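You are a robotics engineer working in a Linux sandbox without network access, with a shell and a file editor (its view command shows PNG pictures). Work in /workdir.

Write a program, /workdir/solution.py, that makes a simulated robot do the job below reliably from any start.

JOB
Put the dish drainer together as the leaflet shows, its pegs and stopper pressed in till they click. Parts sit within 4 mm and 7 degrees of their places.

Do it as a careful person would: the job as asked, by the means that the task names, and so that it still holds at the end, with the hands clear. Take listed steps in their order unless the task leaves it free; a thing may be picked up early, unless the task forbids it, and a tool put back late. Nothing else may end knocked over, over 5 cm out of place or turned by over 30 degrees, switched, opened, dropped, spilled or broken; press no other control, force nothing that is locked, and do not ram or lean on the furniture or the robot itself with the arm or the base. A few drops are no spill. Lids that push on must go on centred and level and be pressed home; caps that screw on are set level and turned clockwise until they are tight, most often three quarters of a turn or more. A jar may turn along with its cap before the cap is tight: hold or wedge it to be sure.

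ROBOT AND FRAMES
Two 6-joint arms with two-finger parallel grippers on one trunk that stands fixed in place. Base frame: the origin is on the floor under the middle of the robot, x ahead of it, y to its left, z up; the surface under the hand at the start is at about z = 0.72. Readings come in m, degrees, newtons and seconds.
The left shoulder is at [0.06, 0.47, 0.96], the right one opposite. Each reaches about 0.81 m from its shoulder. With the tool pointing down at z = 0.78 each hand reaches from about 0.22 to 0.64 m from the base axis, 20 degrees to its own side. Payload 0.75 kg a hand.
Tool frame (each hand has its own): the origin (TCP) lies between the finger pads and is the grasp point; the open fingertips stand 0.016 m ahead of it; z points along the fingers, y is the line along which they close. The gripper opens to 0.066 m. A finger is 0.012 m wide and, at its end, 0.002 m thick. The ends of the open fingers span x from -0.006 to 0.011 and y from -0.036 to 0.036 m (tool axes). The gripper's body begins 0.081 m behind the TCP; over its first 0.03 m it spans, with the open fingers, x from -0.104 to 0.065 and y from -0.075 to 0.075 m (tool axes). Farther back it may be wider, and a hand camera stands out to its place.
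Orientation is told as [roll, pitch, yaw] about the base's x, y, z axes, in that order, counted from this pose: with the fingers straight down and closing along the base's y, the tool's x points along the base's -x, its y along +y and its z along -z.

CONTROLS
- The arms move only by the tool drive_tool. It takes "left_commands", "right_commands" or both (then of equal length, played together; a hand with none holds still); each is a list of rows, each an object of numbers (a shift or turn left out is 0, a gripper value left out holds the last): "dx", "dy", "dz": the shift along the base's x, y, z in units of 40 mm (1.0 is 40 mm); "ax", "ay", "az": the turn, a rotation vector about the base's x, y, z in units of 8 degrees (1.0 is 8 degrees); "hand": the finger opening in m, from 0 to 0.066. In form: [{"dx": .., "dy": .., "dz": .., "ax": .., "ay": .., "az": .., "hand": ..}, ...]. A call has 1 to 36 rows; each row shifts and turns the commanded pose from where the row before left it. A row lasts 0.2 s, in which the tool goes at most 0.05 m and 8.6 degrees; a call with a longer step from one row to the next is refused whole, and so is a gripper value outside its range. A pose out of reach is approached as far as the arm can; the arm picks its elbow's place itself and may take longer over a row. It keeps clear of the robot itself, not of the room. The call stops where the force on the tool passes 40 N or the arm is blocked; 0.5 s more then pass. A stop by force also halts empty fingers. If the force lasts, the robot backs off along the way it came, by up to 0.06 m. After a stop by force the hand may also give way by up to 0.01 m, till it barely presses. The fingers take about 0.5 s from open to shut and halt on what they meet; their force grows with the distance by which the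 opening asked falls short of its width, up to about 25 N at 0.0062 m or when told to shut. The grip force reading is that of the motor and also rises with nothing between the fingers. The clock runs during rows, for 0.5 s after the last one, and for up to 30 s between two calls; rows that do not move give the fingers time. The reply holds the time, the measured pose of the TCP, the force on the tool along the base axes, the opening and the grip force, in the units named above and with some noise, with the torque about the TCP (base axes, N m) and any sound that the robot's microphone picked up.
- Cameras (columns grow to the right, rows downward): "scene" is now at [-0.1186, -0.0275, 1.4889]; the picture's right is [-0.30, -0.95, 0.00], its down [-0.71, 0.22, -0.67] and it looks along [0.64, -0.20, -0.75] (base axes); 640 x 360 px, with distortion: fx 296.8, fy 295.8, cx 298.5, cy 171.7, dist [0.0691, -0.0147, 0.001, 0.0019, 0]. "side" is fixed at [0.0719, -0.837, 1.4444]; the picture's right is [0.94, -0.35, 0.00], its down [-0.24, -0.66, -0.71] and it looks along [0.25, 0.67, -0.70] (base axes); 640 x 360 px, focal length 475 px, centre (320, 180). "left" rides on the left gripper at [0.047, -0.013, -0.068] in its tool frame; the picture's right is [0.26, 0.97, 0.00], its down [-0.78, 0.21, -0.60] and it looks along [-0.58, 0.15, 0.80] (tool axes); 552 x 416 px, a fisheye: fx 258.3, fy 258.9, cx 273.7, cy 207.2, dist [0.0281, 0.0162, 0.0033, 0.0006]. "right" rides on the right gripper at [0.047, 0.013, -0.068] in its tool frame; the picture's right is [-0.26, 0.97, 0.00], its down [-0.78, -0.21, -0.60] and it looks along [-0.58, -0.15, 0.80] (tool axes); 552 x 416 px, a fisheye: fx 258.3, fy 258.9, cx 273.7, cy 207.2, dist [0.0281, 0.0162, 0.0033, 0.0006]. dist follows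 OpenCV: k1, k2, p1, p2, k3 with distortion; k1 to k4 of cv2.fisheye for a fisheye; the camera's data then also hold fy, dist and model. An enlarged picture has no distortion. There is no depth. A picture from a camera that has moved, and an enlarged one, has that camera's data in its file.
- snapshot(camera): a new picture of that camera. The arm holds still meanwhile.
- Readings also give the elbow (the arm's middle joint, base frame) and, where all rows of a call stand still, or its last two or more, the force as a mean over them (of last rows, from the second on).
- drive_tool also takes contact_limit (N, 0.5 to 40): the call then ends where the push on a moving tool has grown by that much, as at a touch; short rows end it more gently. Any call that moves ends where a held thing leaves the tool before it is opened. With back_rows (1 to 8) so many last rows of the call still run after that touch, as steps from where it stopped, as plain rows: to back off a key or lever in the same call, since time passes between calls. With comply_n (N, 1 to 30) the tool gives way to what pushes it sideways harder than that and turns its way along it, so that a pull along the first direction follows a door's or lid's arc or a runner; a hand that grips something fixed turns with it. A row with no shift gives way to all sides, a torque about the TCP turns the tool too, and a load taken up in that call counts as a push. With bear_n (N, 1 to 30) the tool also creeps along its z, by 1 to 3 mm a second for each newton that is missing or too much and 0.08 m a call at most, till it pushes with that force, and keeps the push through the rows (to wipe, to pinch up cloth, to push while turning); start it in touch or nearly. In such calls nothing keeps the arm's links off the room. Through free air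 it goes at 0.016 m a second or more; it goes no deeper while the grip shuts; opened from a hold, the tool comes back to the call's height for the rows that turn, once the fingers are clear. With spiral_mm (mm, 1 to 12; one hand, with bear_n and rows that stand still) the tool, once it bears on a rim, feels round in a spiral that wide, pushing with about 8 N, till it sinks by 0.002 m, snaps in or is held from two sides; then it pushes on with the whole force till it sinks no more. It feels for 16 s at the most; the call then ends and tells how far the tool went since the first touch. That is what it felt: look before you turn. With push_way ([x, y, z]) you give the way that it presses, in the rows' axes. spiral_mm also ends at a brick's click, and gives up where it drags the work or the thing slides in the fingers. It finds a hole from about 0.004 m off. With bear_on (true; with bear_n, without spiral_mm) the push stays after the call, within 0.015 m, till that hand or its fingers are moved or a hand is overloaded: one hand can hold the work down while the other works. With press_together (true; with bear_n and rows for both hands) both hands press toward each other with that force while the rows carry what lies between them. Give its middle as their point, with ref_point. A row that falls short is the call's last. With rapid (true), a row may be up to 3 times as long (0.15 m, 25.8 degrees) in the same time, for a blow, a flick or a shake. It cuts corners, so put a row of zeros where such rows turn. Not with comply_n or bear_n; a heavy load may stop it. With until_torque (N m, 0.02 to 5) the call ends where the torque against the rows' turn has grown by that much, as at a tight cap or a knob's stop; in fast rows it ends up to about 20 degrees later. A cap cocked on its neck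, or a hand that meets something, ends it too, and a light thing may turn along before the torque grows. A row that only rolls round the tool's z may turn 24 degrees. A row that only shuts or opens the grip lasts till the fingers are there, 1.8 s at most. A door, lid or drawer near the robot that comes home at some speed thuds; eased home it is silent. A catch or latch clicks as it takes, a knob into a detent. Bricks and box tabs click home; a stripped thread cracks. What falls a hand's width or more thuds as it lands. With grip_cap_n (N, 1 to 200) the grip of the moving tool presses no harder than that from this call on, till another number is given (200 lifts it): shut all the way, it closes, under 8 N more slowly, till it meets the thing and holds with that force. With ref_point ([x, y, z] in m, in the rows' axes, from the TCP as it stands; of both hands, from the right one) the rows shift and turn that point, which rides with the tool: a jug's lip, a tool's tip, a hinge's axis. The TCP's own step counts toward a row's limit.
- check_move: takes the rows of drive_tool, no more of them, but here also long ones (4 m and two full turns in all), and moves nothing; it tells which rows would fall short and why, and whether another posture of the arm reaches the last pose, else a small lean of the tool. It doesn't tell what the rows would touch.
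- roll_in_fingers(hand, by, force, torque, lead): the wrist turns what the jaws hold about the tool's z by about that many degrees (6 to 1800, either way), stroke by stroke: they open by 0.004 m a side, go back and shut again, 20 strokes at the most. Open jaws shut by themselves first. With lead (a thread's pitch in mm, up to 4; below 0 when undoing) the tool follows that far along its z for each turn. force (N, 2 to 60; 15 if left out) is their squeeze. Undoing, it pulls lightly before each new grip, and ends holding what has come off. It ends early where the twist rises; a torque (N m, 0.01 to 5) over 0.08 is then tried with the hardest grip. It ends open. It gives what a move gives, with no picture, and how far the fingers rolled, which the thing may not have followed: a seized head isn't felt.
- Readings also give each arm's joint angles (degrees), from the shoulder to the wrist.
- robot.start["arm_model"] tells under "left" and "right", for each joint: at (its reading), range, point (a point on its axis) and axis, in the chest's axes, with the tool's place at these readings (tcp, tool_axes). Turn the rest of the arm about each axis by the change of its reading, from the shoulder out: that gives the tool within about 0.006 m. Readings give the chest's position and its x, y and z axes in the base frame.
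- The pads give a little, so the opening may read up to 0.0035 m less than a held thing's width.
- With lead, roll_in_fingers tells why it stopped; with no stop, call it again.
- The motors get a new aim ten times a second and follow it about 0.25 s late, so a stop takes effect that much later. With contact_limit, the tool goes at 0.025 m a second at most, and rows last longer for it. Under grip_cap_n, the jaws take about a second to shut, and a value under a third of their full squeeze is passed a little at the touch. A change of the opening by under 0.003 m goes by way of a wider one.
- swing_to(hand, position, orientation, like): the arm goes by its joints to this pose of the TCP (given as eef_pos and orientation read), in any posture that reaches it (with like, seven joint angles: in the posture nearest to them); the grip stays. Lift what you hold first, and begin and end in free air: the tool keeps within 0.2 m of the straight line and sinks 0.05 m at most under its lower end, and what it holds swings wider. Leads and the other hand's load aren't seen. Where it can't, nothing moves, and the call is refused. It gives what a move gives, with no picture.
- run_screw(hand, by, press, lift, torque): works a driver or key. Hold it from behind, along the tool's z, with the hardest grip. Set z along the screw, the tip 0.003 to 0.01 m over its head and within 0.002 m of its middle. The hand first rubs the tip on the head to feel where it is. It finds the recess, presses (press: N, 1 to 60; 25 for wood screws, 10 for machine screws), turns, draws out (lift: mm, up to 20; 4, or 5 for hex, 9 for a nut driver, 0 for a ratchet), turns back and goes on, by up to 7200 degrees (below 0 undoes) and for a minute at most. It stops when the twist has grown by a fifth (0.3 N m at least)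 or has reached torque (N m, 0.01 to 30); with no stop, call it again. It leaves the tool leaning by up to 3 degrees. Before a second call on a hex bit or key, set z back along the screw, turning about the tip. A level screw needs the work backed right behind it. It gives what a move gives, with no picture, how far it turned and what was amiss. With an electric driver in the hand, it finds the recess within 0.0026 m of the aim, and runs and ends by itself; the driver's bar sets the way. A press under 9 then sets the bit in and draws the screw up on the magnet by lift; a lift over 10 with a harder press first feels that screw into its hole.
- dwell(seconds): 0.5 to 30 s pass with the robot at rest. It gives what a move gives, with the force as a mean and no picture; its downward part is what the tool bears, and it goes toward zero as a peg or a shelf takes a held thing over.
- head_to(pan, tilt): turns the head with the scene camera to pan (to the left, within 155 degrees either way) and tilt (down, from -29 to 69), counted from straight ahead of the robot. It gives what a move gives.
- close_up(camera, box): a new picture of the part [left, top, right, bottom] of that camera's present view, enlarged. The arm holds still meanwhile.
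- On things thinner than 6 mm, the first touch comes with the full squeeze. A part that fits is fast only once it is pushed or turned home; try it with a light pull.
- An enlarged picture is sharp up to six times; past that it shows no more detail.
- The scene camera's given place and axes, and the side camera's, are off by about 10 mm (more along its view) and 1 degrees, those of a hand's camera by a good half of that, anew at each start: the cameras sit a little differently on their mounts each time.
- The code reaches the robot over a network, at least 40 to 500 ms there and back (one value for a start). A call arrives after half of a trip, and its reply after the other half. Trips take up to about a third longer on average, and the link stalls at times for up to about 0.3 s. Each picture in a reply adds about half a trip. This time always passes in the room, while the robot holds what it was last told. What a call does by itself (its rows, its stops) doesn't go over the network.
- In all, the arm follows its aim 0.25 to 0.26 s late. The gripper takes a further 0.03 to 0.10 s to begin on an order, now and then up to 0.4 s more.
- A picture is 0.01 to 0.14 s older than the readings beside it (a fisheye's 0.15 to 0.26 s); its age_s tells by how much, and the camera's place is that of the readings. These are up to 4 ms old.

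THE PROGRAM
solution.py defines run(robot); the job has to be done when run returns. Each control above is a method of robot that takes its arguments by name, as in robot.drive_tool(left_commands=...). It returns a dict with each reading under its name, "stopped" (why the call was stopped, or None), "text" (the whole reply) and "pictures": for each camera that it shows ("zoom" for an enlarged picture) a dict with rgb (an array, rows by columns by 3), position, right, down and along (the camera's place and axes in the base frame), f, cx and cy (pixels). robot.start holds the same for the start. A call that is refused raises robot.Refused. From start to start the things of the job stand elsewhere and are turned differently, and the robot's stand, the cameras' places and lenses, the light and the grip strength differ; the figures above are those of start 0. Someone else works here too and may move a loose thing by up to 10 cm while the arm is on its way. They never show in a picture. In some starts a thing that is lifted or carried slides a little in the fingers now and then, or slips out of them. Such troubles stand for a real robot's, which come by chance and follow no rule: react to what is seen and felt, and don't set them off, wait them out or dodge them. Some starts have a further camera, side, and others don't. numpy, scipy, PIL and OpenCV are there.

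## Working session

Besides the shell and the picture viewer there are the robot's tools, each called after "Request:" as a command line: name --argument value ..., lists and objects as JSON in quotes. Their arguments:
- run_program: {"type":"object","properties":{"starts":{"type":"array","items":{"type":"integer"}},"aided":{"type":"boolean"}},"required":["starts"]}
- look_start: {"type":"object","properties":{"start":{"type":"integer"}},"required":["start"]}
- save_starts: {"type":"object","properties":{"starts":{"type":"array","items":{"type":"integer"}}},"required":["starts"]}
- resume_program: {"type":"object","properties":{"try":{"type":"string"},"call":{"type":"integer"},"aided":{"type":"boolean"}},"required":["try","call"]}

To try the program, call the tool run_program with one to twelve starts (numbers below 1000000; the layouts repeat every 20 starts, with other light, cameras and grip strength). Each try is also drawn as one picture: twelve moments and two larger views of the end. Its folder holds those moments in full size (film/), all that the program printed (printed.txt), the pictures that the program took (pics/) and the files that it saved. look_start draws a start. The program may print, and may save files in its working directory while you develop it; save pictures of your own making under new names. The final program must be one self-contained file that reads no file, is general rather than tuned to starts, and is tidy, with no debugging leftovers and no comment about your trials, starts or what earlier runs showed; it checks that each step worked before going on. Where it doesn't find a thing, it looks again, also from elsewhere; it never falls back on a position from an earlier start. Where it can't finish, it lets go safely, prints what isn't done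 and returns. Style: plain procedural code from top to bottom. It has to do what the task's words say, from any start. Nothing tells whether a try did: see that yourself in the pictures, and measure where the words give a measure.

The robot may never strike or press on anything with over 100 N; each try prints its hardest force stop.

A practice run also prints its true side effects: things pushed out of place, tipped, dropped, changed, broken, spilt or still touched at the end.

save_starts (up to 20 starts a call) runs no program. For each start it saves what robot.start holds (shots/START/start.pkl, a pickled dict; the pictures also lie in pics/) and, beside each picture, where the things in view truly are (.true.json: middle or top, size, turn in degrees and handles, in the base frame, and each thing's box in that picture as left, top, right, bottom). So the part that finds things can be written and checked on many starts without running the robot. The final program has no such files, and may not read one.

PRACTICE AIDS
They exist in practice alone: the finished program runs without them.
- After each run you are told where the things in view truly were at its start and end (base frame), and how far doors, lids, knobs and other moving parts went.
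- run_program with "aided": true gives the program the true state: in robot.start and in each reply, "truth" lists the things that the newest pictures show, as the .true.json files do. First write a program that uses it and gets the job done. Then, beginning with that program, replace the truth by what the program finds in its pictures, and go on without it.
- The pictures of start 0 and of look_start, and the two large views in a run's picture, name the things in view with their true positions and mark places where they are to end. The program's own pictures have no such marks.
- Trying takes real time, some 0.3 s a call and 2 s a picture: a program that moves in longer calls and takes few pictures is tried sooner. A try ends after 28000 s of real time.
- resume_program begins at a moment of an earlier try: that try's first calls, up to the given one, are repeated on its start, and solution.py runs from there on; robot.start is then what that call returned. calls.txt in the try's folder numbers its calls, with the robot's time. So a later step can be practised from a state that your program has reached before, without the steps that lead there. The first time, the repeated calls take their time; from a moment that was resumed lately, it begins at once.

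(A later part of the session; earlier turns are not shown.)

```bash
cd /workdir; cat src/c_models.py; cat src/f_belief.py
```

```text
# ---------------------------------------------------------------- the kit and the hands
# The world frame lies where the tray first stands: x away from the robot, y to its left, z = 0 on the work board.
# A part's origin is the middle of its lower end. Sizes are in mm where they are scaled by MM.

FLOOR, TABLE = 5 * MM, -10 * MM
CHANNELS = np.array([[-78, 40], [22, 40]]) * MM
RECESS, DRAIN = np.array([35.9, -116]) * MM, np.array([-70.1, -116]) * MM
SOCKETS = np.array([[77.9, -40], [77.9, 40], [77.9, 120]]) * MM
HOLES = (np.arange(6) - 2.5) * 34 * MM


def walls(centre, length, width, thick, top):
    """The four walls round a pocket, and the edges of their top."""
    solids = [box((centre[0] + s * (length + thick) / 2, centre[1], top / 2), (thick, width + 2 * thick, top))
              for s in (1, -1)]
    solids += [box((centre[0], centre[1] + s * (width + thick) / 2, top / 2), (length + 2 * thick, thick, top))
               for s in (1, -1)]
    return solids, [marks(rounded(length, width, 0, top, centre), STEP, False),
                    marks(rounded(length + 2 * thick, width + 2 * thick, 0, top, centre), STEP, True)]


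def collar(centre, outer, inner, top):
    return ([lathe([(outer, 0), (outer, top)], centre, 16)],
            [marks(circle(outer, top, centre), STEP, True), marks(circle(inner, top, centre, 24), LIGHT, False)])


def tray_shape():
    pieces = [walls(c, *np.array([25.15, 221.15, 3.5, 13.5]) * MM) for c in CHANNELS]
    pieces += [walls(RECESS, *np.array([101.2, 57.2, 3.65, 18.9]) * MM)]
    pieces += [collar(DRAIN, *np.array([15.1, 10.35, 13]) * MM)]
    pieces += [collar(c, *np.array([10.5, 6.2, 25]) * MM) for c in SOCKETS]
    rim = walls((0, 0), *np.array([212, 312, 4, 12]) * MM)[0]
    return shape(rim + [s for solids, _ in pieces for s in solids], [e for _, edges in pieces for e in edges])


def stopper_shape(*kinds):
    solids = [lathe(p) * MM for p in ([(8.7, 0), (10.1, 1.5), (10.1, 7)], [(15.25, 7), (15.25, 9.2)],
                                      [(7.1, 9.2), (7.6, 27), (5.4, 28.7)])]
    return shape(solids, [outline(s, kind, MM) for s in solids for kind in kinds])


def rail_shape(kind=LIGHT):
    solid = box((0, 0, 12), (24, 220, 24)) * MM
    holes = [marks(circle(2.95 * MM, 24 * MM, (0, y), 16), kind, False) for y in HOLES]
    return shape([solid], holes + [outline(solid, WOOD)] * (kind != SPOT))


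def hoop_shape(kind=PLAIN):
    a = np.linspace(0, np.pi / 2, 6)
    half = np.vstack([[50, 0, 0], np.c_[26 + 24 * np.cos(a), 0 * a, 71 + 24 * np.sin(a)]]) * MM
    return shape(*tube(np.vstack([half, half[::-1] * [-1, 1, 1]]), 2.5 * MM, kind))


def peg_shape():
    shaft = lathe([(5.8, 0), (5.8, 104.6)]) * MM
    cap = lathe([(6.95, 104.6), (6.95, 119), (5.6, 122.5), (3.2, 123.6)]) * MM
    return shape([shaft, cap], [outline(shaft, WOOD), outline(cap, TEAL)], blur=.15 * MM)


def cup_shape():
    rings = (95.8, 51.8, 5.3, 0), (99.2, 55.2, 7, 1.7), (100, 56, 7, 94.5), (99, 55, 6.5, 95)
    hull = np.vstack([rounded(*ring) for ring in rings]) * MM
    mouth = marks(rounded(94, 50, 4, 95) * MM, LIGHT, False)
    sides = walls((0, 0), *np.array([94, 50, 3, 95]) * MM)[0]
    return dict(shape([hull], [outline(hull, TEAL), mouth], blur=.2 * MM), cloud=shape(sides)['cloud'])


def divider_shape(kind=PLAIN):
    side = np.vstack([rounded(49, 224, 12, 0)[:12, :2], [[-24.5, 0], [24.5, 0]]])
    solid = np.vstack([np.c_[np.full(len(side), s), side] for s in (1.35, -1.35)]) * MM
    return shape([solid], [outline(solid, kind)])


def finger_shape(side):
    """In the tool frame of a shut hand."""
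    tip = [[-3.4, 0, 16], [6.9, 0, 16], [-3.4, 2, 16], [6.4, 2, 16]]
    middle = [[-23.5, 5.57, -40], [17, 5.57, -40], [-16, 26, -40], [18, 26, -40]]
    back = [[x, y, -81] for x in (-30, 24) for y in (5.57, 34)]
    solids = [np.array(s) * [1, side, 1] * MM for s in (tip + middle, middle + back)]
    edges = outline(solids[0], LIGHT, MM)
    edges[:, 12:15] *= -1
    return shape(solids, [edges[edges[:, 2] > -35 * MM]], 8 * MM, slack=1.2 * MM)


def palm_shape(side):
    solids = [box((0, 0, -96), (74, 150, 30)), box((49, 13 * side, -88), (44, 46, 44)),
              box((-62, 0, -138), (86, 50, 64)), box((0, 0, -165), (76, 84, 110))]
    return shape([s * MM for s in solids], step=20 * MM, slack=4 * MM)


SHAPES = dict(tray=tray_shape(), stopper=stopper_shape(TEAL), rail=rail_shape(), hoop=hoop_shape(), peg=peg_shape(),
              cup=cup_shape(), divider=divider_shape())
SOUGHT = dict({kind: [body] for kind, body in SHAPES.items()}, hoop=[hoop_shape(GREY), SHAPES['hoop']],
              divider=[divider_shape(GREY), SHAPES['divider']], rail=[rail_shape(SPOT), SHAPES['rail']])
DETAILED = dict(stopper=stopper_shape(TEAL, CREASE))
HOLDERS = dict(hoop=shape([box((x, 0, 10), (22, 62, 20)) * MM for x in (50, -50)]),
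               peg=shape([lathe([(13.5, 0), (13.5, 20)], n=12) * MM]),
               divider=shape([box((0, 0, 10), (22, 62, 20)) * MM]))
BOARD = shape([box((-40, 0, -5), (330, 780, 10)) * MM], step=.1)
LEAFLET = shape([np.array([[x, y, z] for x, z in ((130, -10), (260, -10), (200, 290), (260, 290))
                           for y in (-190, 190)]) * MM], step=.1)
SURROUNDINGS = shape([box((80, 0, -60), (720, 1500, 100)) * MM, BOARD['points'], LEAFLET['points']], step=.5)
TRAY_FLOOR = shape([box((0, 0, 0), (.22, .32, 2 * FLOOR))], step=.5)
FINGERS = {side: finger_shape(side) for side in (1, -1)}
PALMS = dict(left=palm_shape(-1), right=palm_shape(1))
PLATFORM = shape([box((145, 0, 825), (56, 1200, 24)) * MM], step=12 * MM, slack=4 * MM)
FOREARM = shape([box((0, 0, 150), (66, 70, 340)) * MM], step=30 * MM, slack=8 * MM)


# ---------------------------------------------------------------- what the program believes
# The poses of the robot, its cameras and the parts, and the errors of the arms' readings, are
# the unknowns of one Kalman filter that every picture corrects.

VALUES, SLOTS, PARTS, FIXTURES = {}, {}, {}, []
DRIFT = np.array([.25, .25, .3, .5, .5, .5]) * DEG


def pose_spread(shift, turn, lever=(0, 0, 0)):
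    """The root of a pose's covariance, where it turns about a point at lever from its origin."""
    root = spread(np.broadcast_to(shift, 3) * MM, np.broadcast_to(turn, 3) * DEG)
    root[:3] += np.cross(lever, root[3:].T).T
    return root


def doubt(name, root):
    STATE['cov'][SLOTS[name], SLOTS[name]] += root @ root.T


def believe(name, value, root):
    """Sets an unknown afresh."""
    if name not in SLOTS:
        cov = STATE.get('cov', np.zeros((0, 0)))
        SLOTS[name] = slice(len(cov), len(cov) + len(root))
        STATE['cov'] = np.pad(cov, (0, len(root)))
    VALUES[name] = value
    STATE['cov'][SLOTS[name]] = STATE['cov'][:, SLOTS[name]] = 0
    doubt(name, root)


def corrected(x):
    values = dict(VALUES)
    for name, slot in SLOTS.items():
        if x[slot].any():
            values[name] = nudged(values[name], x[slot]) if values[name].ndim == 2 else values[name] + x[slot]
    return values


def start_beliefs(start):
    take_readings(start)
    believe('robot', np.eye(4), pose_spread(0, 0))
    believe('tray', np.eye(4), pose_spread(0, 0))
    believe('scene camera', np.eye(4), pose_spread(12, 1.2))
    for hand in HANDS:
        mount = inv(chain(hand, ARMS[hand]['q'])[0]) @ camera_pose(start['pictures'][hand])
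        ARMS[hand].update(mount=mount, learnt=np.zeros((2, 6)), looked=ARMS[hand]['q'], holds=None, grip=None,
                          unsure=False, failed=[], calibrated=False, aim_known=False)
        believe(hand + ' camera', mount, pose_spread(4.5, .6))
        believe(hand + ' tool', np.eye(4), pose_spread(3, 1.2))
        believe(hand + ' joints', np.zeros(12), spread(np.array([1.2, 1, 1.2, 3, 2.5, 2.5, 0, .08, .15, 1.5, 1.5, 0]) * DEG))
        believe(hand + ' drift', np.zeros(6), spread(DRIFT))


def joint_errors(hand, q, values):
    joints = values[hand + ' joints']
    return joints[:6] + joints[6:] * loads(hand, q) + values[hand + ' drift']


def arm_poses(hand, q=None, values=VALUES):
    """Where the tool and the forearm truly are when the joints read q."""
    q = ARMS[hand]['q'] if q is None else q
    tool, forearm = chain(hand, q + joint_errors(hand, q, values))[:2]
    return values['robot'] @ tool @ values[hand + ' tool'], values['robot'] @ forearm


def tool_pose(hand, q=None):
    return arm_poses(hand, q)[0]


def joints_for(hand, T):
    """The readings at which the tool truly is at T; of many poses at once, less exactly."""
    true = solve_joints(hand, inv(VALUES['robot']) @ T @ inv(VALUES[hand + ' tool']))
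    if true.ndim > 1:
        return true - joint_errors(hand, ARMS[hand]['q'], VALUES)
    return true - joint_errors(hand, true - joint_errors(hand, true, VALUES), VALUES)


def holder_of(name):
    return next((hand for hand in HANDS if ARMS[hand]['holds'] == name), None)


def place(name, values=VALUES):
    """A part's pose in the world. Its unknown is its pose in the hand that holds it, or on the tray once seated."""
    hand = holder_of(name)
    if hand:
        return arm_poses(hand, values=values)[0] @ values[name]
    return values['tray'] @ values[name] if PARTS[name]['seat'] else values[name]


def ground_gap(points, far=.03):
    """How far the nearest of these points is from the table, the board, the leaflet and the tray's floor."""
    return min(clearance(SURROUNDINGS, points, far).min(), clearance(TRAY_FLOOR, apply(inv(VALUES['tray']), points), far).min())


def hand_bodies(hand, tool, opening):
    bodies = {f'{hand} finger {side}': (FINGERS[side], tool @ pose(EY * side * opening / 2)) for side in (1, -1)}
    return {**bodies, hand + ' palm': (PALMS[hand], tool)}


def world(values=VALUES):
    """The pose of each camera, and the shape and pose of each body."""
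    cameras = dict(scene=values['robot'] @ STATE['head'] @ values['scene camera'])
    bodies = dict(board=(BOARD, np.eye(4)), platform=(PLATFORM, values['robot']))
    bodies.update({f'holder {i}': fixture for i, fixture in enumerate(FIXTURES)})
    bodies.update({name: (SHAPES[part['kind']], place(name, values)) for name, part in PARTS.items() if part['known']})
    for hand in HANDS:
        tool, forearm = arm_poses(hand, values=values)
        cameras[hand] = tool @ values[hand + ' camera']
        bodies.update(hand_bodies(hand, tool, ARMS[hand]['opening']))
        bodies[hand + ' forearm'] = FOREARM, forearm
    return cameras, bodies


def let_time_pass():
    """The readings' errors change as the joints move, and no picture is quite exact."""
    for hand in HANDS:
        arm, slot = ARMS[hand], SLOTS[hand + ' drift']
        moved = abs(arm['q'] - arm['looked'])
        kept = np.exp(-(moved + .25 * moved.max()) / (20 * DEG))
        VALUES[hand + ' drift'] = VALUES[hand + ' drift'] * kept
        STATE['cov'][slot] *= kept[:, None]
        STATE['cov'][:, slot] *= kept
        doubt(hand + ' drift', spread(np.hypot(DRIFT * np.sqrt(1 - kept ** 2), .01 * DEG)))
        doubt(hand + ' camera', pose_spread(.03, .02))
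        arm['looked'] = arm['q']
    doubt('scene camera', pose_spread(.03, .003))


def take_picture(camera, points=None):
    """A picture of a camera, enlarged round the given points of the world."""
    full = STATE['robot'].start['pictures'][camera]
    size = np.array(full['rgb'].shape[1::-1])
    low, high = np.zeros(2), size
    if points is not None:
        uv = np.clip(project(full, apply(inv(world()[0][camera]), points)), 0, size)
        half = np.clip(np.ptp(uv, axis=0) / 2 + 5, size / 12, size / 2)
        middle = np.clip((uv.min(0) + uv.max(0)) / 2, half, size - half)
        low, high = middle - half, middle + half
    if camera != 'scene' and ((high - low) / size).max() > .7:
        pic = STATE['robot'].snapshot(camera=camera)['pictures'][camera]
    else:
        frame = [int(v) for v in (*low, *high)]
        pic = STATE['robot'].close_up(camera=camera, box=frame)['pictures']['zoom']
    if camera != 'scene':
        ARMS[camera]['q'] = solve_joints(camera, camera_pose(pic) @ inv(ARMS[camera]['mount']))
    return dict(pic, camera=camera)


def setting(pics, names):
    """The scene as a function of the unknowns, and the root of that share of their covariance which shows in it."""
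    def scene(x):
        cameras, bodies = world(corrected(x))
        return ([cameras[pic['camera']] for pic in pics],
                [bodies[name] for name in names] + [body for name, body in bodies.items() if name not in names])

    def poses(x):
        cameras, bodies = scene(x)
        return [inv(camera) @ T for camera in cameras for _, T in bodies[:len(names)]]

    cov = STATE['cov']
    now = poses(np.zeros(len(cov)))
    H = np.zeros((6 * len(now), len(cov)))
    hands = {pic['camera'] for pic in pics} | {holder_of(name) for name in names}
    for name, slot in SLOTS.items():
        if name in ('robot', 'tray', *names) or name.split()[0] in hands:
            for i in range(slot.start, slot.stop):
                moved = poses(1e-5 * (np.arange(len(cov)) == i))
                H[:, i] = np.concatenate([difference(a, b) for a, b in zip(moved, now)]) / 1e-5
    H *= np.tile([1, 1, 1, .1, .1, .1], len(now))[:, None]
    variances, axes = np.linalg.eigh(H @ cov @ H.T)
    keep = variances > (.02 * MM) ** 2
    return scene, cov @ H.T @ axes[:, keep] / np.sqrt(variances[keep])


def allowance(names):
    """The tray is white on white, and fewer of its edges show as the parts cast shadows on it."""
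    return np.array([.2 if name == 'tray' and any(part['seat'] for part in PARTS.values()) else 0 for name in names])


def match(pics, names):
    """Fits the named bodies to the pictures: close by, by a search, and one after the other, till it goes well."""
    scene, root = setting(pics, names)
    wanted = list(range(len(names)))

    def one_by_one():
        x, narrowed = np.zeros(len(root)), root
        for k in wanted:
            for i, pic in enumerate(pics):
                def single(dx):
                    cameras, bodies = scene(x + dx)
                    return cameras[i:i + 1], bodies
                step = fit([pic], single, narrowed, [k])
                if step['share'][0] > .5 and step['good'][0] > 25:
                    x, narrowed = x + step['x'], step['root']
        return x

    def goes_well(result):
        return all(t['good'].mean() > .62 - allowance(names)[t['thing']] * 1.6 or len(t['good']) < 40
                   for t in result['terms']) and result['odd'] < 4 and (result['share'] + allowance(names)).min() > .55

    best = fit(pics, scene, root, wanted, False)
    if not goes_well(best) or best['share'].max() < .8:
        best = max(best, fit(pics, scene, root, wanted), key=lambda r: r['good'].sum())
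    if not goes_well(best) and len(pics) * len(names) > 1:
        best = max(best, fit(pics, scene, root, wanted, False, one_by_one()), key=lambda r: r['good'].sum())
    return dict(best, before=root)


def accept(result):
    VALUES.update(corrected(result['x']))
    cov = STATE['cov'] - result['before'] @ result['before'].T + result['root'] @ result['root'].T
    STATE['cov'] = (cov + cov.T) / 2


def absorb(pics, names):
    """Corrects the beliefs by the pictures, unless a body in plain view isn't where it should be.

    Gives for each name whether the body was 'seen', 'hidden' or 'amiss'."""
    let_time_pass()
    verdict = dict.fromkeys(names, 'hidden')
    while names:
        result = match(pics, names)
        merit = (result['share'] + allowance(names)) * np.minimum(1, result['good'] / 20)
        worst = merit.argmin()
        if merit[worst] >= .5:
            accept(result)
            return {**verdict, **dict.fromkeys(names, 'seen')}
        if result['seen'][worst] > (120 if names[worst] == 'tray' else 45):
            return {**verdict, names[worst]: 'amiss'}
        names = [name for name in names if name != names[worst]]
    return verdict
```

```bash
cd /workdir; cat src/j_act.py
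```

```text
# ---------------------------------------------------------------- handling the parts

DOUBTS = (2.5, 5), (6, 10), (12, 18)
COMFORTABLE_REACH, PULL = .56, 43 * MM


def see(name, cameras, helpers=(), points=None):
    """Looks at a part and at others that help to judge its place, with ever more doubt about any that is amiss.

    Tells whether the part is where it should be, or at least hidden."""
    pics = [take_picture(camera, corners(name, 25 * MM) if points is None else points) for camera in cameras]
    names = [*helpers, name]
    doubts = {n: list(DOUBTS if n in (name, 'tray') else DOUBTS[:1]) for n in names}
    while True:
        amiss = next((n for n, verdict in absorb(pics, names).items() if verdict == 'amiss'), None)
        if amiss is None:
            return True
        if doubts[amiss]:
            doubt_part(amiss, *doubts[amiss].pop(0))
            if PARTS[amiss]['seat']:
                doubt_part('tray', *DOUBTS[0])
        elif amiss == name:
            return False
        elif names == [amiss, name] and holder_of(name):
            forget('tray')
            raise Trouble('the tray is not where it was')
        else:
            names.remove(amiss)


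def see_loose(name, cameras, helpers=()):
    if not see(name, cameras, helpers):
        if not holder_of(name):
            refute(name)
        raise Trouble(f'the {name} is not where it was')


def is_holding(hand):
    arm = ARMS[hand]
    return arm['opening'] > .8 * MM and -5 * MM < arm['opening'] - arm['grip']['width'] < 3.5 * MM


def see_held(hand, cameras, helpers=(), points=None, slip=(.2, .5)):
    name = ARMS[hand]['holds']
    doubt_part(name, *slip)
    if not is_holding(hand) or not see(name, cameras, helpers, points):
        ARMS[hand]['unsure'] = True
        raise Trouble(f'the {name} has slipped in the {hand} hand')


def set_fingers(hand, opening):
    take_readings(STATE['robot'].drive_tool(**{hand + '_commands': [dict(hand=float(opening)), dict(dz=0), dict(dz=0)]}))


def peck(hand, goal, way, distance, step, gain=.35, beyond=0.0):
    """Goes to a pose from some distance along way, so that every joint takes up its play before the end.

    After a pause there, it can go on beyond it."""
    start = shifted(goal, way * distance)
    path = straight_line(hand, start, goal, step)
    change = path[-1] - joints_for(hand, start)
    slack = np.where(change > 0, 1, -1) * np.maximum(.35 * DEG - abs(change), 0)
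    first = joints_for(hand, start) - slack
    clear = joints_for(hand, shifted(tool_pose(hand), way * max(0, (start - tool_pose(hand))[:3, 3] @ way)))
    path = path - np.outer(np.clip(1 - np.arange(1, len(path) + 1) / (.5 * len(path)), 0, 1), slack)
    onward = straight_line(hand, goal, shifted(goal, -way * beyond), step) if beyond else ()
    follow(hand, np.vstack([(ARMS[hand]['q'] + clear) / 2, clear, first, first, path]), None, gain, onward)


def neighbours(name):
    """The two nearest parts that stand close to this one."""
    cloud = apply(place(name), SHAPES[kind_of(name)]['cloud'])
    gaps = [(clearance(SHAPES[kind_of(n)], apply(inv(place(n)), cloud), .1).min(), n)
            for n, part in PARTS.items() if n not in (name, 'tray') and part['known']]
    return [n for gap, n in sorted(gaps)[:2] if gap < .08]


def pick_up(hand, name, grip, spin):
    """Takes a part from where it stands, or from the other hand."""
    arm, giver = ARMS[hand], holder_of(name)

    def target():
        return place(name) @ spin @ grip['T']

    if not giver:
        make_way(hand, [target(), backed(target(), BACK)])
    arm['failed'].append(joints_for(hand, target()))
    arm['grip'] = grip
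    travel(hand, backed(target(), BACK), grip['opening'])
    see_loose(name, [hand, giver or 'scene'], [] if giver else neighbours(name))
    if hand_gap(hand, target(), grip['opening'], obstacles(hand, name)) < -2 * MM:
        raise Trouble(f'there is no room to take the {name} this way')
    glide(hand, backed(target(), 22 * MM))
    see_loose(name, [hand])
    for _ in range(4):
        peck(hand, target(), -target()[:3, 2], 20 * MM, 4 * MM, .5)
        see_loose(name, [hand])
        miss = difference(tool_pose(hand), target())
        if np.linalg.norm(miss[:3]) < 2 * MM and np.linalg.norm(miss[3:]) < 2.5 * DEG:
            break
    in_hand, rise = inv(tool_pose(hand)) @ place(name) @ spin, lift_height(name)
    set_fingers(hand, 0)
    if not is_holding(hand):
        doubt_part(name, *DOUBTS[1])
        raise Trouble(f'the {hand} hand has missed the {name}')
    if giver:
        set_fingers(giver, ARMS[giver]['grip']['opening'])
        ARMS[giver]['holds'] = None
    arm.update(holds=name, unsure=False)
    pads, square = apply(in_hand, grip['point']), turn_between(in_hand[:3, :3] @ grip['across'], EY)
    believe(name, pose(pads * [1, 0, 1], square) @ pose(-pads) @ in_hand, np.zeros((6, 6)))
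    doubt_part(name, 1, 2.5)
    if giver:
        glide(giver, backed(tool_pose(giver), BACK), 6 * MM)
    else:
        glide(hand, raised(tool_pose(hand), rise), 4 * MM)
    see_held(hand, [hand])
    arm['failed'].pop()
    STATE['snapped'] = False


def let_go(hand):
    arm = ARMS[hand]
    name, T = arm['holds'], place(arm['holds'])
    set_fingers(hand, arm['grip']['opening'])
    arm['holds'] = None
    believe(name, T, part_spread(kind_of(name), T, 1.2, 2))


def put_down(hand, T):
    """Sets the held part down at a free place."""
    name = ARMS[hand]['holds']
    make_way(hand, [T @ inv(VALUES[name]), raised(T, .08) @ inv(VALUES[name])])
    travel(hand, raised(T, 25 * MM) @ inv(VALUES[name]))
    doubt_part(name, .7, 1.5)
    see(name, [hand, 'scene'])
    glide(hand, raised(T, -2 * MM) @ inv(VALUES[name]), 2.5 * MM, gain=0)
    let_go(hand)
    glide(hand, backed(tool_pose(hand), BACK), 6 * MM)
    doubt_part(name, *DOUBTS[0])
    see_loose(name, [hand, 'scene'])


def held_grip(hand):
    return dict(ARMS[hand]['grip'], T=inv(VALUES[ARMS[hand]['holds']]), cost=0)


def set_aside(hand):
    """Puts the held part down wherever that is easy, and lying if it could not stand."""
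    name = ARMS[hand]['holds']
    kind, cloud = kind_of(name), obstacles(*HANDS, name)
    spare = station(hand, [held_grip(hand)], spare_poses(kind, RESTS[kind], cloud), 25 * MM, cloud)
    spare['cost'] += 10 * (spare['poses'][:, 2, 2] > .95) * (kind in HOLDERS)
    cost, k = best_pose(spare, 0)
    if cost == np.inf:
        raise Trouble(f'there is no room to put the {name} down')
    put_down(hand, spare['poses'][k])


def hand_over(giver, relay):
    name, taker = ARMS[giver]['holds'], OTHER[giver]
    tool = relay['pose'] @ inv(VALUES[name])
    make_way(giver, [tool])
    travel(giver, tool)
    see_held(giver, [giver, 'scene'], slip=(.7, 1.5))
    pick_up(taker, name, relay['grip'], relay['spin'])


def misfit(name, seat):
    """How far each foot of a part is from where it would be in the seat."""
    kind, T = seat[0], place(name)
    return apply(T, FEET[kind]) - apply(nearest_alike(kind, seat_pose(seat), T), FEET[kind])


def sits_well(name, seat):
    return (np.linalg.norm(misfit(name, seat), axis=1).max() < 3.2 * MM
            and angle(place(name)[:3, 2], seat_pose(seat)[:3, 2]) < 5.5 * DEG)


def tool_over(name, seat, height):
    """The pose of the tool that has the held part this high over its place in the seat."""
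    return raised(nearest_alike(seat[0], seat_pose(seat), place(name)), height) @ inv(VALUES[name])


def push(hand, goal, force):
    """Goes to a pose nearby, and bears straight down with about this force if it is held up."""
    start, q = ARMS[hand]['q'], joints_for(hand, goal)
    step = q - start - jacobian(hand, q)[2] * force / STIFFNESS
    way = np.sign(step) * (abs(step) > .1 * DEG)
    rows = 4 + int(np.linalg.norm(difference(goal, tool_pose(hand))[:3]) / (2.5 * MM))
    send(hand, [start + step * min(1, k / rows) + lead(hand, q, way) for k in range(1, rows + 3)])


def press_home(hand, name, seat):
    """Takes a part that has found its way in down to the bottom, pressing harder only where it sticks."""
    clicks, force, step = seat[0] in ROUND, 1.0, 4 * MM
    while force < (18 if clicks else 7) and not (clicks and STATE['snapped']):
        height = misfit(name, seat)[:, 2].mean()
        push(hand, tool_over(name, seat, max(height - step, -1.5 * MM)), force)
        sunk = height - misfit(name, seat)[:, 2].mean()
        if height - sunk < 1.5 * MM and force > 2 and not clicks:
            break
        if sunk < 1.5 * MM or height - sunk < 1.5 * MM:
            force += 2
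        step = np.clip(2 * sunk, 2.5 * MM, 5 * MM if clicks else 16 * MM)
    send(hand, [ARMS[hand]['q'] + lead(hand, ARMS[hand]['q'], 0)] * 2)
    doubt_part('tray', .3, .5)


def draw_tray_nearer(hand, name):
    """Slides a tray that stands too far off along the board, by the rail that has just gone in."""
    start, way = tool_pose(hand), -EX * (PULL + VALUES['tray'][0, 3])
    glide(hand, shifted(start, way), 2 * MM, gain=0)
    VALUES['tray'] = shifted(VALUES['tray'], (tool_pose(hand) - start)[:3, 3] * [1, 1, 0])
    doubt_part('tray', 4, 6)


def landmarks(seat):
    """What a seat is judged by: the parts that bear it, or else the tray and the far rail."""
    return bearers(seat) if seat[0] == 'hoop' else ['tray', *(bearers(seat) or filter(None, [part_in(('rail', 1))]))]


def insert(hand, name, seat, goal):
    """Brings the held part to its seat, finds the way in under the cameras' eyes, and presses it home.

    The way down is rehearsed above the seat, till the arm has learnt to end where it should."""
    kind, arm, depth = seat[0], ARMS[hand], DEPTHS[seat[0]]
    hover, pause = raised(goal, depth + HOVER) @ inv(VALUES[name]), depth + 4 * MM

    def round_feet(size):
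        return np.vstack([box(p, size) for p in apply(raised(seat_pose(seat), pause), FEET[kind])])

    def have_a_look(*slip):
        see_held(hand, cameras, landmarks(seat), np.vstack([corners(name, 8 * MM), round_feet((.06, .06, .03))]), *slip)

    def rehearse():
        peck(hand, tool_over(name, seat, pause), EZ, 8 * MM, 2 * MM, .6)
        return np.linalg.norm((misfit(name, seat) - EZ * pause) * [1, 1, .6], axis=1).max() < 1.2 * MM

    def is_in():
        return misfit(name, seat)[:, 2].max() < depth - 2 * MM

    cameras = [hand, 'scene'] + [OTHER[hand]] * watch(OTHER[hand], round_feet((.02, .02, .004)), hover)
    arm['failed'].append(joints_for(hand, hover))
    travel(hand, hover)
    have_a_look((.7, 1.5))
    for attempt in range(6):
        exact = rehearse()
        have_a_look((.4, 2) if attempt else (.2, .5))
        for _ in range(3):
            exact = exact or rehearse()
        peck(hand, tool_over(name, seat, pause), EZ, 8 * MM, 2 * MM, 0, 7.7 * MM)
        if is_in():
            have_a_look()
        if is_in():
            break
    else:
        raise Trouble(f'the {name} does not find its way in')
    for _ in range(2):
        press_home(hand, name, seat)
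        have_a_look((1, 1.5))
        if STATE['snapped'] or kind not in ROUND and misfit(name, seat)[:, 2].max() < 2 * MM:
            break
    if seat == ('rail', 0) and -VALUES['robot'][0, 3] > COMFORTABLE_REACH and sits_well(name, seat):
        draw_tray_nearer(hand, name)
        have_a_look((1, 1.5))
    leave_in_seat(hand, name, seat, cameras)
    arm['failed'].pop()


def leave_in_seat(hand, name, seat, cameras):
    """Lets go of a part, and notes it as seated if it has clicked or is seen to sit well."""
    def note_seated(T):
        PARTS[name]['seat'] = seat
        believe(name, inv(VALUES['tray']) @ T, part_spread(seat[0], T, .4, .6))

    let_go(hand)
    if seat[0] in ROUND and STATE['snapped']:
        note_seated(seat_pose(seat))
    glide(hand, backed(tool_pose(hand), BACK), 6 * MM)
    if not PARTS[name]['seat']:
        see_loose(name, cameras, landmarks(seat))
        if not sits_well(name, seat) or seat[0] in ROUND and misfit(name, seat)[0, 2] > .8 * MM:
            raise Trouble(f'the {name} does not sit well')
        note_seated(place(name))
```

```bash
cd /workdir; cat src/h_plan.py src/i_choose.py
```

```text
# ---------------------------------------------------------------- ways to hold the parts

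def grips(point, across, approach, depth, width, gap, cost, skew=(0, 0, 0)):
    """The two grips, with the hand either way round, whose pads meet point at depth along the tool's z.

    Where room is short the hand comes askew by some degrees; the pads then turn the part square."""
    rows = []
    for y in (unit(across), -unit(across)):
        R = rot(np.multiply(skew, DEG)) @ np.c_[np.cross(y, approach), y, approach]
        T = pose(np.array(point) * MM - R @ [1 * MM, 0, depth * MM], R)
        rows.append(dict(T=T, point=np.array(point) * MM, across=y, width=width * MM,
                         opening=min((width + 2 * gap) * MM, WIDE), cost=cost + np.square(skew).sum() / 50))
    return rows


def leaning(axis, tilt):
    return rot(np.multiply(axis, tilt * DEG)) @ -EZ


def round_grips(places, tilts, roll=0):
    return [grip for height, width, depth, cost in places for tilt in tilts
            for grip in grips((0, 0, height), EY, leaning(EY, tilt), depth, width, 7,
                              cost + (min(tilt, 90) / 45) ** 2, EX * roll)]


def all_grips(kind):
    rows = []
    if kind == 'stopper':
        for roll in (0, 8, -8):
            rows += round_grips([(19, 14.8, 9, 0), (24, 15, 12, 1)], range(0, 43, 6), roll)
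            rows += round_grips([(21, 15, 11, .5), (22, 15, 13, 1)], range(48, 97, 8), roll)
        rows += round_grips([(8, 30.5, 12, 0)], (90, 110, 130, 150, 180))
    if kind == 'peg':
        rows = round_grips([(112, 13.9, 4, 0)], (0, 15, 30, 40, 50, 60, 75, 90))
        rows += round_grips([(z, 11.6, 4, .6) for z in (92, 72)], (40, 50, 60, 75, 90))
        rows += round_grips([(z, 11.6, 13, .8) for z in (50, 25)], (60, 90, 120))
    if kind == 'rail':
        for y in range(0, 91, 15):
            for tilt in range(-60, 61, 10):
                cost = (y / 45) ** 2 + (tilt / 40) ** 2
                for roll in (0, 10, -10):
                    rows += grips((0, y, 12.5 + abs(tilt) / 14), EX, leaning(EX, tilt), 16, 24, 8, cost, EY * roll)
                rows += grips((abs(tilt) / 14, y, 12), EZ, rot(EZ * tilt * DEG) @ -EX, 16, 24, 8, cost + 1)
    if kind == 'hoop':
        for roll in range(0, 61, 10):
            for pitch in range(-60, 61, 10):
                approach = rot(EX * roll * DEG) @ leaning(EY, pitch)
                for x in (-12, 0, 12):
                    rows += grips((x, 0, 95), np.cross(approach, EX), approach, 7, 5, 8,
                                  (roll / 35) ** 2 + (pitch / 35) ** 2 + (x / 20) ** 2)
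    if kind == 'cup':
        for tilt in range(-60, 61, 10):
            cost = (tilt / 40) ** 2
            for x in (0, 15, 30):
                rows += grips((x, 0, 76), EY, leaning(EY, tilt), 16, 56, 5, cost + (x / 30) ** 2)
            for x in (-25, 25):
                rows += grips((x, 26.5, 80), EY, leaning(EY, tilt), 16, 3, 7, cost + 1.5)
            rows += grips((48.5, 0, 82), EX, leaning(EX, tilt), 16, 3, 7, cost + 2.5)
    if kind == 'divider':
        for tilt in range(-70, 71, 10):
            for y in (0, 12):
                rows += grips((0, y, 98 + abs(tilt) / 20), EX, leaning(EX, tilt), 16, 2.7, 8,
                              (tilt / 40) ** 2 + (y / 25) ** 2)
            rows += grips((0, 0, 88), EY, leaning(EY, tilt), 14, 49, 7, (tilt / 40) ** 2 + 2.5)
    return [g for g in rows if clearance(PALMS['left'], apply(inv(g['T']), SHAPES[kind]['cloud'])).min() > 4 * MM]


GRIPS = {kind: all_grips(kind) for kind in SHAPES if kind != 'tray'}
BACK = 45 * MM


def alike(kind, T):
    """The poses in which a part looks the same as at T."""
    n = 24 if kind in ROUND else 2
    return np.array([T @ turned(EZ * 2 * np.pi * k / n) for k in range(n)])


def backed(T, distance):
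    return T @ pose(-EZ * distance)


def raised(T, height):
    return pose(EZ * height) @ T


# ---------------------------------------------------------------- keeping clear of things

def cloud_of(bodies):
    return np.vstack([apply(T, body['cloud']) for body, T in bodies])


def obstacles(*left_out):
    """Points on all bodies but the large flat ones and those whose names begin with the given words."""
    bodies = world()[1]
    return cloud_of(b for name, b in bodies.items() if not f'{name} '.startswith(tuple(f'{w} ' for w in ('board', *left_out))))


def gap_between(bodies, cloud, far=.03):
    """The least distance from these bodies to a cloud of points, the table, the board and the leaflet."""
    gap = far
    for body, T in bodies:
        near = cloud[((cloud - apply(T, body['middle'])) ** 2).sum(1) < (body['radius'] + far) ** 2]
        if len(near):
            gap = min(gap, clearance(body, apply(inv(T), near), far).min())
    corners = np.vstack([apply(T, body['points'][::len(body['points']) // 40 + 1]) for body, T in bodies])
    return min(gap, ground_gap(corners, far))


def hand_gap(hand, tool, opening, cloud):
    """How much room a hand has at a pose; its body needs more than its fingers."""
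    *fingers, palm = hand_bodies(hand, tool, opening).values()
    gap = gap_between([palm], cloud) - 4 * MM
    return gap if gap < 0 else min(gap, gap_between(fingers, cloud))


def strain(hand, tools):
    """A cost that grows near the joints' limits and near poses that have failed, and is endless beyond the limits."""
    q = joints_for(hand, tools)
    room = np.minimum(q - LOWEST, HIGHEST - q) / (np.array([20, 15, 22, 50, 20, 25]) * DEG)
    cost = 2 * (np.clip(1 - room, 0, 1) ** 2).sum(-1) + .03 * q[..., 5] ** 2
    for failed in ARMS[hand]['failed']:
        cost += 2 * np.exp(-(((q - failed) / (np.array([3, 3, 5, 20, 15, 20]) * DEG)) ** 2).sum(-1))
    return np.where(room.min(-1) < 0, np.inf, cost)


def station(hand, held, poses, rise, cloud, margin=0.0):
    """A place where a part is taken or left: the cost of each grip in each of its poses there."""
    tools = np.asarray(poses)[None] @ np.array([g['T'] for g in held])[:, None]
    cost = strain(hand, tools) + .3 * (strain(hand, raised(tools, rise)) + strain(hand, backed(tools, BACK)))
    cost[(tools[..., 2, :3] @ PALMS[hand]['points'].T).min(-1) + tools[..., 2, 3] < TABLE + 5 * MM] = np.inf
    return dict(hand=hand, grips=held, poses=poses, tools=tools, cost=cost, rise=rise, cloud=cloud, margin=margin, checked={})


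def crowding(stop, g, k):
    """A cost that grows as the hand has less room at a station, and on its way in and out."""
    tool, grip = stop['tools'][g, k], stop['grips'][g]
    if (g, k) not in stop['checked']:
        gap = np.inf
        for T in (tool, backed(tool, BACK / 2), backed(tool, BACK), raised(tool, stop['rise'])):
            if gap > .5 * MM:
                gap = min(gap, hand_gap(stop['hand'], T, grip['opening'], stop['cloud']) - stop['margin'])
        stop['checked'][g, k] = max(0, 6 * MM / gap - 1) * .7 if gap > .5 * MM else np.inf
    return stop['checked'][g, k]


def best_pose(stop, g):
    """The cost and the index of the best pose for one grip at a station."""
    best = np.inf, 0
    for k in np.argsort(stop['cost'][g]):
        if stop['cost'][g, k] >= best[0]:
            break
        best = min(best, (stop['cost'][g, k] + crowding(stop, g, k), k))
    return best


def best_grips(stations, most=1, limit=30.0):
    """The cheapest grips that work at all these stations, as (cost, index)."""
    own = np.array([g['cost'] for g in stations[0]['grips']])
    bound = own + sum(s['cost'].min(1) for s in stations)
    found = []
    for g in np.argsort(bound):
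        if bound[g] >= (found[most - 1][0] if len(found) >= most else limit):
            break
        cost = own[g]
        for s in stations:
            cost += best_pose(s, g)[0] if cost < limit else 0
        if cost < limit:
            found = sorted(found + [(cost, g)])
    return found[:most]


def moving_bodies(hand, q, opening):
    tool, forearm = arm_poses(hand, q)
    bodies = [*hand_bodies(hand, tool, opening).values(), (FOREARM, forearm)]
    name = ARMS[hand]['holds']
    return bodies + ([(SHAPES[PARTS[name]['kind']], tool @ VALUES[name])] if name else [])


def find_path(hand, goal, opening):
    """Joint angles by way of which the arm gets to goal without touching anything."""
    start, cloud = ARMS[hand]['q'], obstacles(hand, ARMS[hand]['holds'])
    ends = [(tool_pose(hand, q)[:3, 3], gap_between(moving_bodies(hand, q, opening), cloud)) for q in (start, goal)]

    def is_free(a, b, room=1.0):
        n = int(abs((b - a) * [3, 3, 2, 1, 1.3, .7]).max() / (4 * DEG)) + 2
        for t in RNG.permutation(n) + 1:
            bodies = moving_bodies(hand, a + (b - a) * t / n, opening)
            leeway = [gap - 1.5 * MM + .12 * room ** 2 * np.linalg.norm(bodies[2][1][:3, 3] - p) for p, gap in ends]
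            need = min(22 * MM * room, *leeway)
            if gap_between(bodies, cloud) < need:
                return False
        return True

    def lifted(q, height):
        """Straight up, or else by the shoulder and the elbow."""
        straight = joints_for(hand, raised(tool_pose(hand, q), height))
        fits = ((straight > LOWEST) & (straight < HIGHEST)).all() and abs(straight - q).max() < 1
        return straight if fits else q + height * np.array([0, -2.6, 1.2, 0, .6, 0])

    routes = [[]] + [[lifted((start + goal) / 2, h)] for h in (.04, .08)]
    routes += [[lifted(start, a), lifted(goal, b)] for a, b in
               sorted(((a, b) for a in (0, .04, .08, .13, .19) for b in (0, .04, .08, .13, .19)), key=sum)[1:]]
    for vias in routes:
        points = [start, *(np.clip(q, LOWEST, HIGHEST) for q in vias), goal]
        if all(is_free(a, b) for a, b in zip(points, points[1:])):
            return points

    # Else ways grow at random from both ends, mostly upward, till two of them can be joined.
    ways = [[start]], [[goal]]
    for k in range(1200):
        own, room = ways[k % 2], max(.55, 1 - k / 600)
        way = own[int(len(own) * RNG.uniform() ** 2)]
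        q = np.clip(way[-1] + RNG.normal([0, -10, 6, 0, 0, 0], 15) * RNG.uniform(.2, 1.5) * DEG, LOWEST, HIGHEST)
        if is_free(way[-1], q, room):
            own.append(way + [q])
            other = min(ways[1 - k % 2], key=lambda w: abs(w[-1] - q).max() + RNG.uniform(0, .5))
            if is_free(q, other[-1], room):
                return (own[-1] + other[::-1])[::-1 if k % 2 else 1]
    raise Trouble(f'no free way for the {hand} arm')


def travel(hand, goal, opening=None):
    """Takes the tool to a pose, round whatever is in the way."""
    points = find_path(hand, joints_for(hand, goal), min(opening or WIDE, ARMS[hand]['opening']))
    pace = .8 if ARMS[hand]['holds'] else 1.2
    legs = [joint_line(hand, a, b, pace) for a, b in zip(points, points[1:]) if abs(a - b).max() > 1e-4]
    follow(hand, np.vstack(legs or points), opening)


def straight_line(hand, start, goal, step):
    d = difference(goal, start)
    n = int(max(np.linalg.norm(d[:3]), np.linalg.norm(d[3:]) * .12) / step) + 1
    path = np.array([joints_for(hand, nudged(start, d * (k + 1) / n)) for k in range(n)])
    if (path[:, 2] < KINK + 3 * DEG).any() or abs(np.diff(np.vstack([joints_for(hand, start), path]), axis=0)).max() > .4:
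        raise Trouble(f'the {hand} arm cannot reach there')
    return path


def glide(hand, goal, step=8 * MM, **options):
    """Takes the tool to a pose in a straight line."""
    return follow(hand, straight_line(hand, tool_pose(hand), goal, step), **options)


def rest_pose(hand):
    return VALUES['robot'] @ pose([.33, .6 * SIDE[hand], 1.05], DOWN)


def park(hand):
    if np.linalg.norm(difference(tool_pose(hand), rest_pose(hand))[:3]) > .04:
        travel(hand, rest_pose(hand), None if ARMS[hand]['holds'] else WIDE)


def busy_space(hand, tools):
    """Points on an arm at the poses that it is about to take."""
    return cloud_of(body for T in tools for body in moving_bodies(hand, joints_for(hand, T), WIDE))


def make_way(hand, tools):
    """Parks the other arm if it is near these poses of this one."""
    other = OTHER[hand]
    bodies, cloud = moving_bodies(other, ARMS[other]['q'], WIDE), busy_space(hand, tools)
    if min(clearance(body, apply(inv(T), cloud), .08).min() for body, T in bodies) < .07:
        park(other)


def watch(hand, points, tool):
    """Puts this hand's camera where it sees the points from the side, while the other hand works at tool."""
    other, middle = OTHER[hand], points.mean(0)
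    busy, cloud = busy_space(other, [tool, raised(tool, .05), tool_pose(other)]), obstacles(*HANDS, ARMS[other]['holds'])
    screens = [b for name, b in world()[1].items() if name.split()[0] not in HANDS and name != ARMS[other]['holds']]
    screens += moving_bodies(other, joints_for(other, tool), ARMS[other]['opening'])[:4]
    head = world()[0]['scene'][:3, 3]
    tools = [tool_pose(hand)]
    for heading in np.arange(0, 360, 15) * DEG:
        for slope in np.array([30, 42, 55]) * DEG:
            for roll in np.arange(4) * 90 * DEG:
                R = about(2, heading) @ about(1, np.pi / 2 + slope) @ about(2, roll)
                tools += [pose(middle - R[:, 2] * d, R) @ inv(VALUES[hand + ' camera']) for d in (.27, .34, .42)]
    tools = np.array(tools)
    cameras = tools @ VALUES[hand + ' camera']
    sight = middle - cameras[:, :3, 3]
    cost = (strain(hand, tools) + 4 * (unit(sight) @ unit(middle - head)) ** 2 + 4 * np.linalg.norm(sight, axis=1)
            + 30 * (1 - (unit(sight) * cameras[:, :3, 2]).sum(1)) ** 1.5 + 1.0 * (np.arange(len(tools)) > 0))
    best = np.inf, None
    for k in np.argsort(cost):
        if cost[k] >= best[0]:
            break
        bodies = moving_bodies(hand, joints_for(hand, tools[k]), WIDE)
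        if gap_between(bodies, cloud) < .028 or min(clearance(b, apply(inv(T), busy), .08).min() for b, T in bodies) < .07:
            continue
        hidden = sum(blocked(b, apply(inv(T), cameras[k, :3, 3]), apply(inv(T), points), .98, MM)
                     for b, T in screens + bodies[:2])
        best = min(best, (cost[k] + 5 * (hidden > 0).mean(), k))
    if best[1] is None:
        park(hand)
    elif best[1]:
        travel(hand, tools[best[1]], WIDE)
    return best[1] is not None


# ---------------------------------------------------------------- what goes where, and by which hand

# The seats in the leaflet's order, each as a kind of part and a number.
SEATS = ([('stopper', 0), ('rail', 0), ('rail', 1)] + [('hoop', i) for i in range(6)]
         + [('peg', 1), ('peg', 2), ('peg', 0), ('cup', 0), ('divider', 0)])

# How far each kind of part goes down from its first touch, and the points of it that have to find their way in.
DEPTHS = dict(stopper=7 * MM, rail=8.5 * MM, hoop=24 * MM, peg=20 * MM, cup=14 * MM, divider=92 * MM)
FEET = dict(stopper=[[0, 0, 0]], rail=[[0, .11, 0], [0, -.11, 0]], hoop=[[.05, 0, 0], [-.05, 0, 0]], peg=[[0, 0, 0]],
            cup=[[.05, 0, 0], [-.05, 0, 0]], divider=[[0, .024, 0], [0, -.024, 0]])
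HOVER = 15 * MM
RELAY_COST = 5.0


def part_in(seat):
    return next((name for name, part in PARTS.items() if part['seat'] == seat), None)


def nearest_alike(kind, goal, T):
    """That pose of a part at its goal which is turned most nearly as T is."""
    if kind in ROUND:
        return pose(goal[:3, 3], turn_between(T[:3, 2], goal[:3, 2]) @ T[:3, :3])
    return max(alike(kind, goal), key=lambda U: U[:3, 0] @ T[:3, 0])


def bearers(seat):
    """The parts in which this seat is."""
    return [part_in(s) for s in dict(hoop=[('rail', 0), ('rail', 1)], divider=[('cup', 0)]).get(seat[0], [])]


def seat_pose(seat):
    kind, i = seat
    below = [nearest_alike(kind_of(name), place(name), np.eye(4)) for name in bearers(seat)]
    if kind == 'hoop':
        near, far = (apply(T, [0, HOLES[i], DEPTHS[kind]]) for T in below)
        return pose((near + far) / 2 - EZ * DEPTHS[kind], turn_between(EX, (far - near) * [1, 1, 0]))
    if kind == 'divider':
        return below[0] @ pose(EZ * 3 * MM)
    spots = dict(stopper=[DRAIN], rail=CHANNELS, peg=SOCKETS, cup=[RECESS])[kind]
    return VALUES['tray'] @ pose([*spots[i], 6.3 * MM if kind == 'stopper' else FLOOR])


def lift_height(name):
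    """How far a part must rise to be free of what it stands on or in."""
    body, cloud = SHAPES[kind_of(name)], obstacles(*HANDS, name)
    heights = np.array([25, 32, 45, 60, 80, 105]) * MM
    return next((h for h in heights if gap_between([(body, raised(place(name), h))], cloud) > 7 * MM), heights[1])


def seat_station(hand, held, name, seat):
    return station(hand, held, alike(seat[0], seat_pose(seat)), DEPTHS[seat[0]] + HOVER, obstacles(*HANDS, name))


def meeting_poses(kind):
    """Poses of a part, turned every way, in the air between the arms."""
    middles, turns = RNG.uniform([.3, -.06, .94], [.42, .06, 1], (600, 3)), Rotation.from_quat(RNG.normal(size=(600, 4)))
    return np.array([VALUES['robot'] @ pose(p, R) @ pose(-SHAPES[kind]['middle']) for p, R in zip(middles, turns.as_matrix())])


def spare_poses(kind, tilts, cloud):
    """Poses in which a part can rest at one of these tilts on a free piece of the board, or of the table beside it."""
    body, poses = SHAPES[kind], []
    rests = [resting_poses(kind, tilt, .3 * body['radius']) for tilt in tilts]
    for k, spot in enumerate(RNG.uniform([-.2, -.5, 0], [.05, .5, 0], (1000, 3))):
        rest = rests[k % len(rests)]
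        T = shifted(rest[RNG.integers(len(rest))], spot)
        points, near = apply(T, body['cloud']), cloud[np.linalg.norm(cloud - spot, axis=1) < body['radius'] + .06]
        beyond = clearance(BOARD, points * [1, 1, 0])
        if ((beyond.max() < 1e-6 or beyond.min() > .025) and not over_tray(points)
                and clearance(body, apply(inv(T), near)).min(initial=1) > .02):
            poses.extend(alike(kind, raised(T, MM + TABLE * (beyond.min() > .025))))
    return np.array(poses)


def best_relay(giver, firsts, name, seat, in_air):
    """The cheapest way from one of these (cost, grip) to a grip that suits the seat.

    The part goes from hand to hand, or is put down. Put down anywhere, it is at least a step on."""
    kind, cloud = seat[0], obstacles(*HANDS, name)
    poses = meeting_poses(kind) if in_air else spare_poses(kind, RESTS[kind][kind in HOLDERS:], cloud)
    rise, margin = (0, 8 * MM) if in_air else (25 * MM, 0)
    giving = station(giver, [grip for _, grip in firsts], poses, rise, cloud, 2 * margin)
    goals = [seat_station(hand, GRIPS[kind], name, seat) for hand in ([OTHER[giver]] if in_air else HANDS)]
    costs = giving['cost'] + [[cost] for cost, _ in firsts]
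    order = np.argsort(costs + RNG.uniform(0, 3, costs.shape)).T[:1500 // len(firsts)]
    free = ((i, k) for row in order for i, k in enumerate(row) if costs[i, k] < 25 and crowding(giving, i, k) < 9)
    best = dict(cost=np.inf)
    for i, k in islice(free, 150):
        cost, first, tool = RELAY_COST + costs[i, k] + crowding(giving, i, k), firsts[i][1], giving['tools'][i, k]
        relay = dict(cost=cost + 40, first=first, pose=poses[k], in_air=in_air)
        if relay['cost'] < best['cost'] and not in_air:
            best = relay
        hands = [body for d in (0, BACK) for body in hand_bodies(giver, backed(tool, d), first['opening']).values()]
        for goal in goals if cost < best['cost'] else []:
            taking = station(goal['hand'], GRIPS[kind], alike(kind, poses[k]), rise,
                             np.vstack([cloud, cloud_of(hands)]) if in_air else cloud, margin)
            if in_air:
                apart = np.linalg.norm(taking['tools'][..., :3, 3] - tool[:3, 3], axis=-1)
                taking['cost'][(taking['tools'][..., :3, 2] @ tool[:3, 2] > .4) | (apart < 25 * MM)] = np.inf
            for onward, g in best_grips([taking, goal], 1, min(30, best['cost'] - cost)):
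                best = dict(relay, cost=cost + onward, grip=GRIPS[kind][g], spin=spin_of(taking, g))
    return best


def spin_of(stop, g):
    """The turn of a part, into a pose that looks the same, for which a grip is best at a station."""
    return inv(stop['poses'][0]) @ stop['poses'][best_pose(stop, g)[1]]


def choose_relay(giver, firsts, name, seat):
    """Slim parts go from hand to hand and the others are put down, unless that doesn't serve."""
    slim = seat[0] in HOLDERS
    best = best_relay(giver, firsts, name, seat, slim)
    if best['cost'] > 25:
        best = min(best, best_relay(giver, firsts, name, seat, not slim), key=lambda relay: relay['cost'])
    return best


def choose_pickup(seat):
    """The hand, part, grip and turn of the part with which to begin filling a seat."""
    kind, best = seat[0], (np.inf,)
    sources = [(name, station(hand, GRIPS[kind], alike(kind, place(name)), lift_height(name), obstacles(*HANDS, name)))
               for name in loose_parts(kind) for hand in HANDS]
    for name, source in sources:
        for cost, g in best_grips([source, seat_station(source['hand'], GRIPS[kind], name, seat)], 1, min(best[0], 30)):
            best = cost, name, source, g
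    starts = [(best_grips([source], 40)[::2], name, source) for name, source in sources] if best[0] > RELAY_COST + 3 else []
    for n, (found, name, source) in enumerate(sorted((row for row in starts if row[0]), key=lambda row: row[0][0])):
        if n == 0 or best[0] > 25:
            relay = choose_relay(source['hand'], [(c, GRIPS[kind][g]) for c, g in found], name, seat)
            if relay['cost'] < best[0]:
                best = relay['cost'], name, source, next(g for _, g in found if GRIPS[kind][g] is relay['first'])
    if len(best) == 1:
        for name in loose_parts(kind):
            refute(name)
        raise Trouble(f'no hand can take a {kind}')
    STATE['cost'], name, source, g = best
    return source['hand'], name, GRIPS[kind][g], spin_of(source, g)
```

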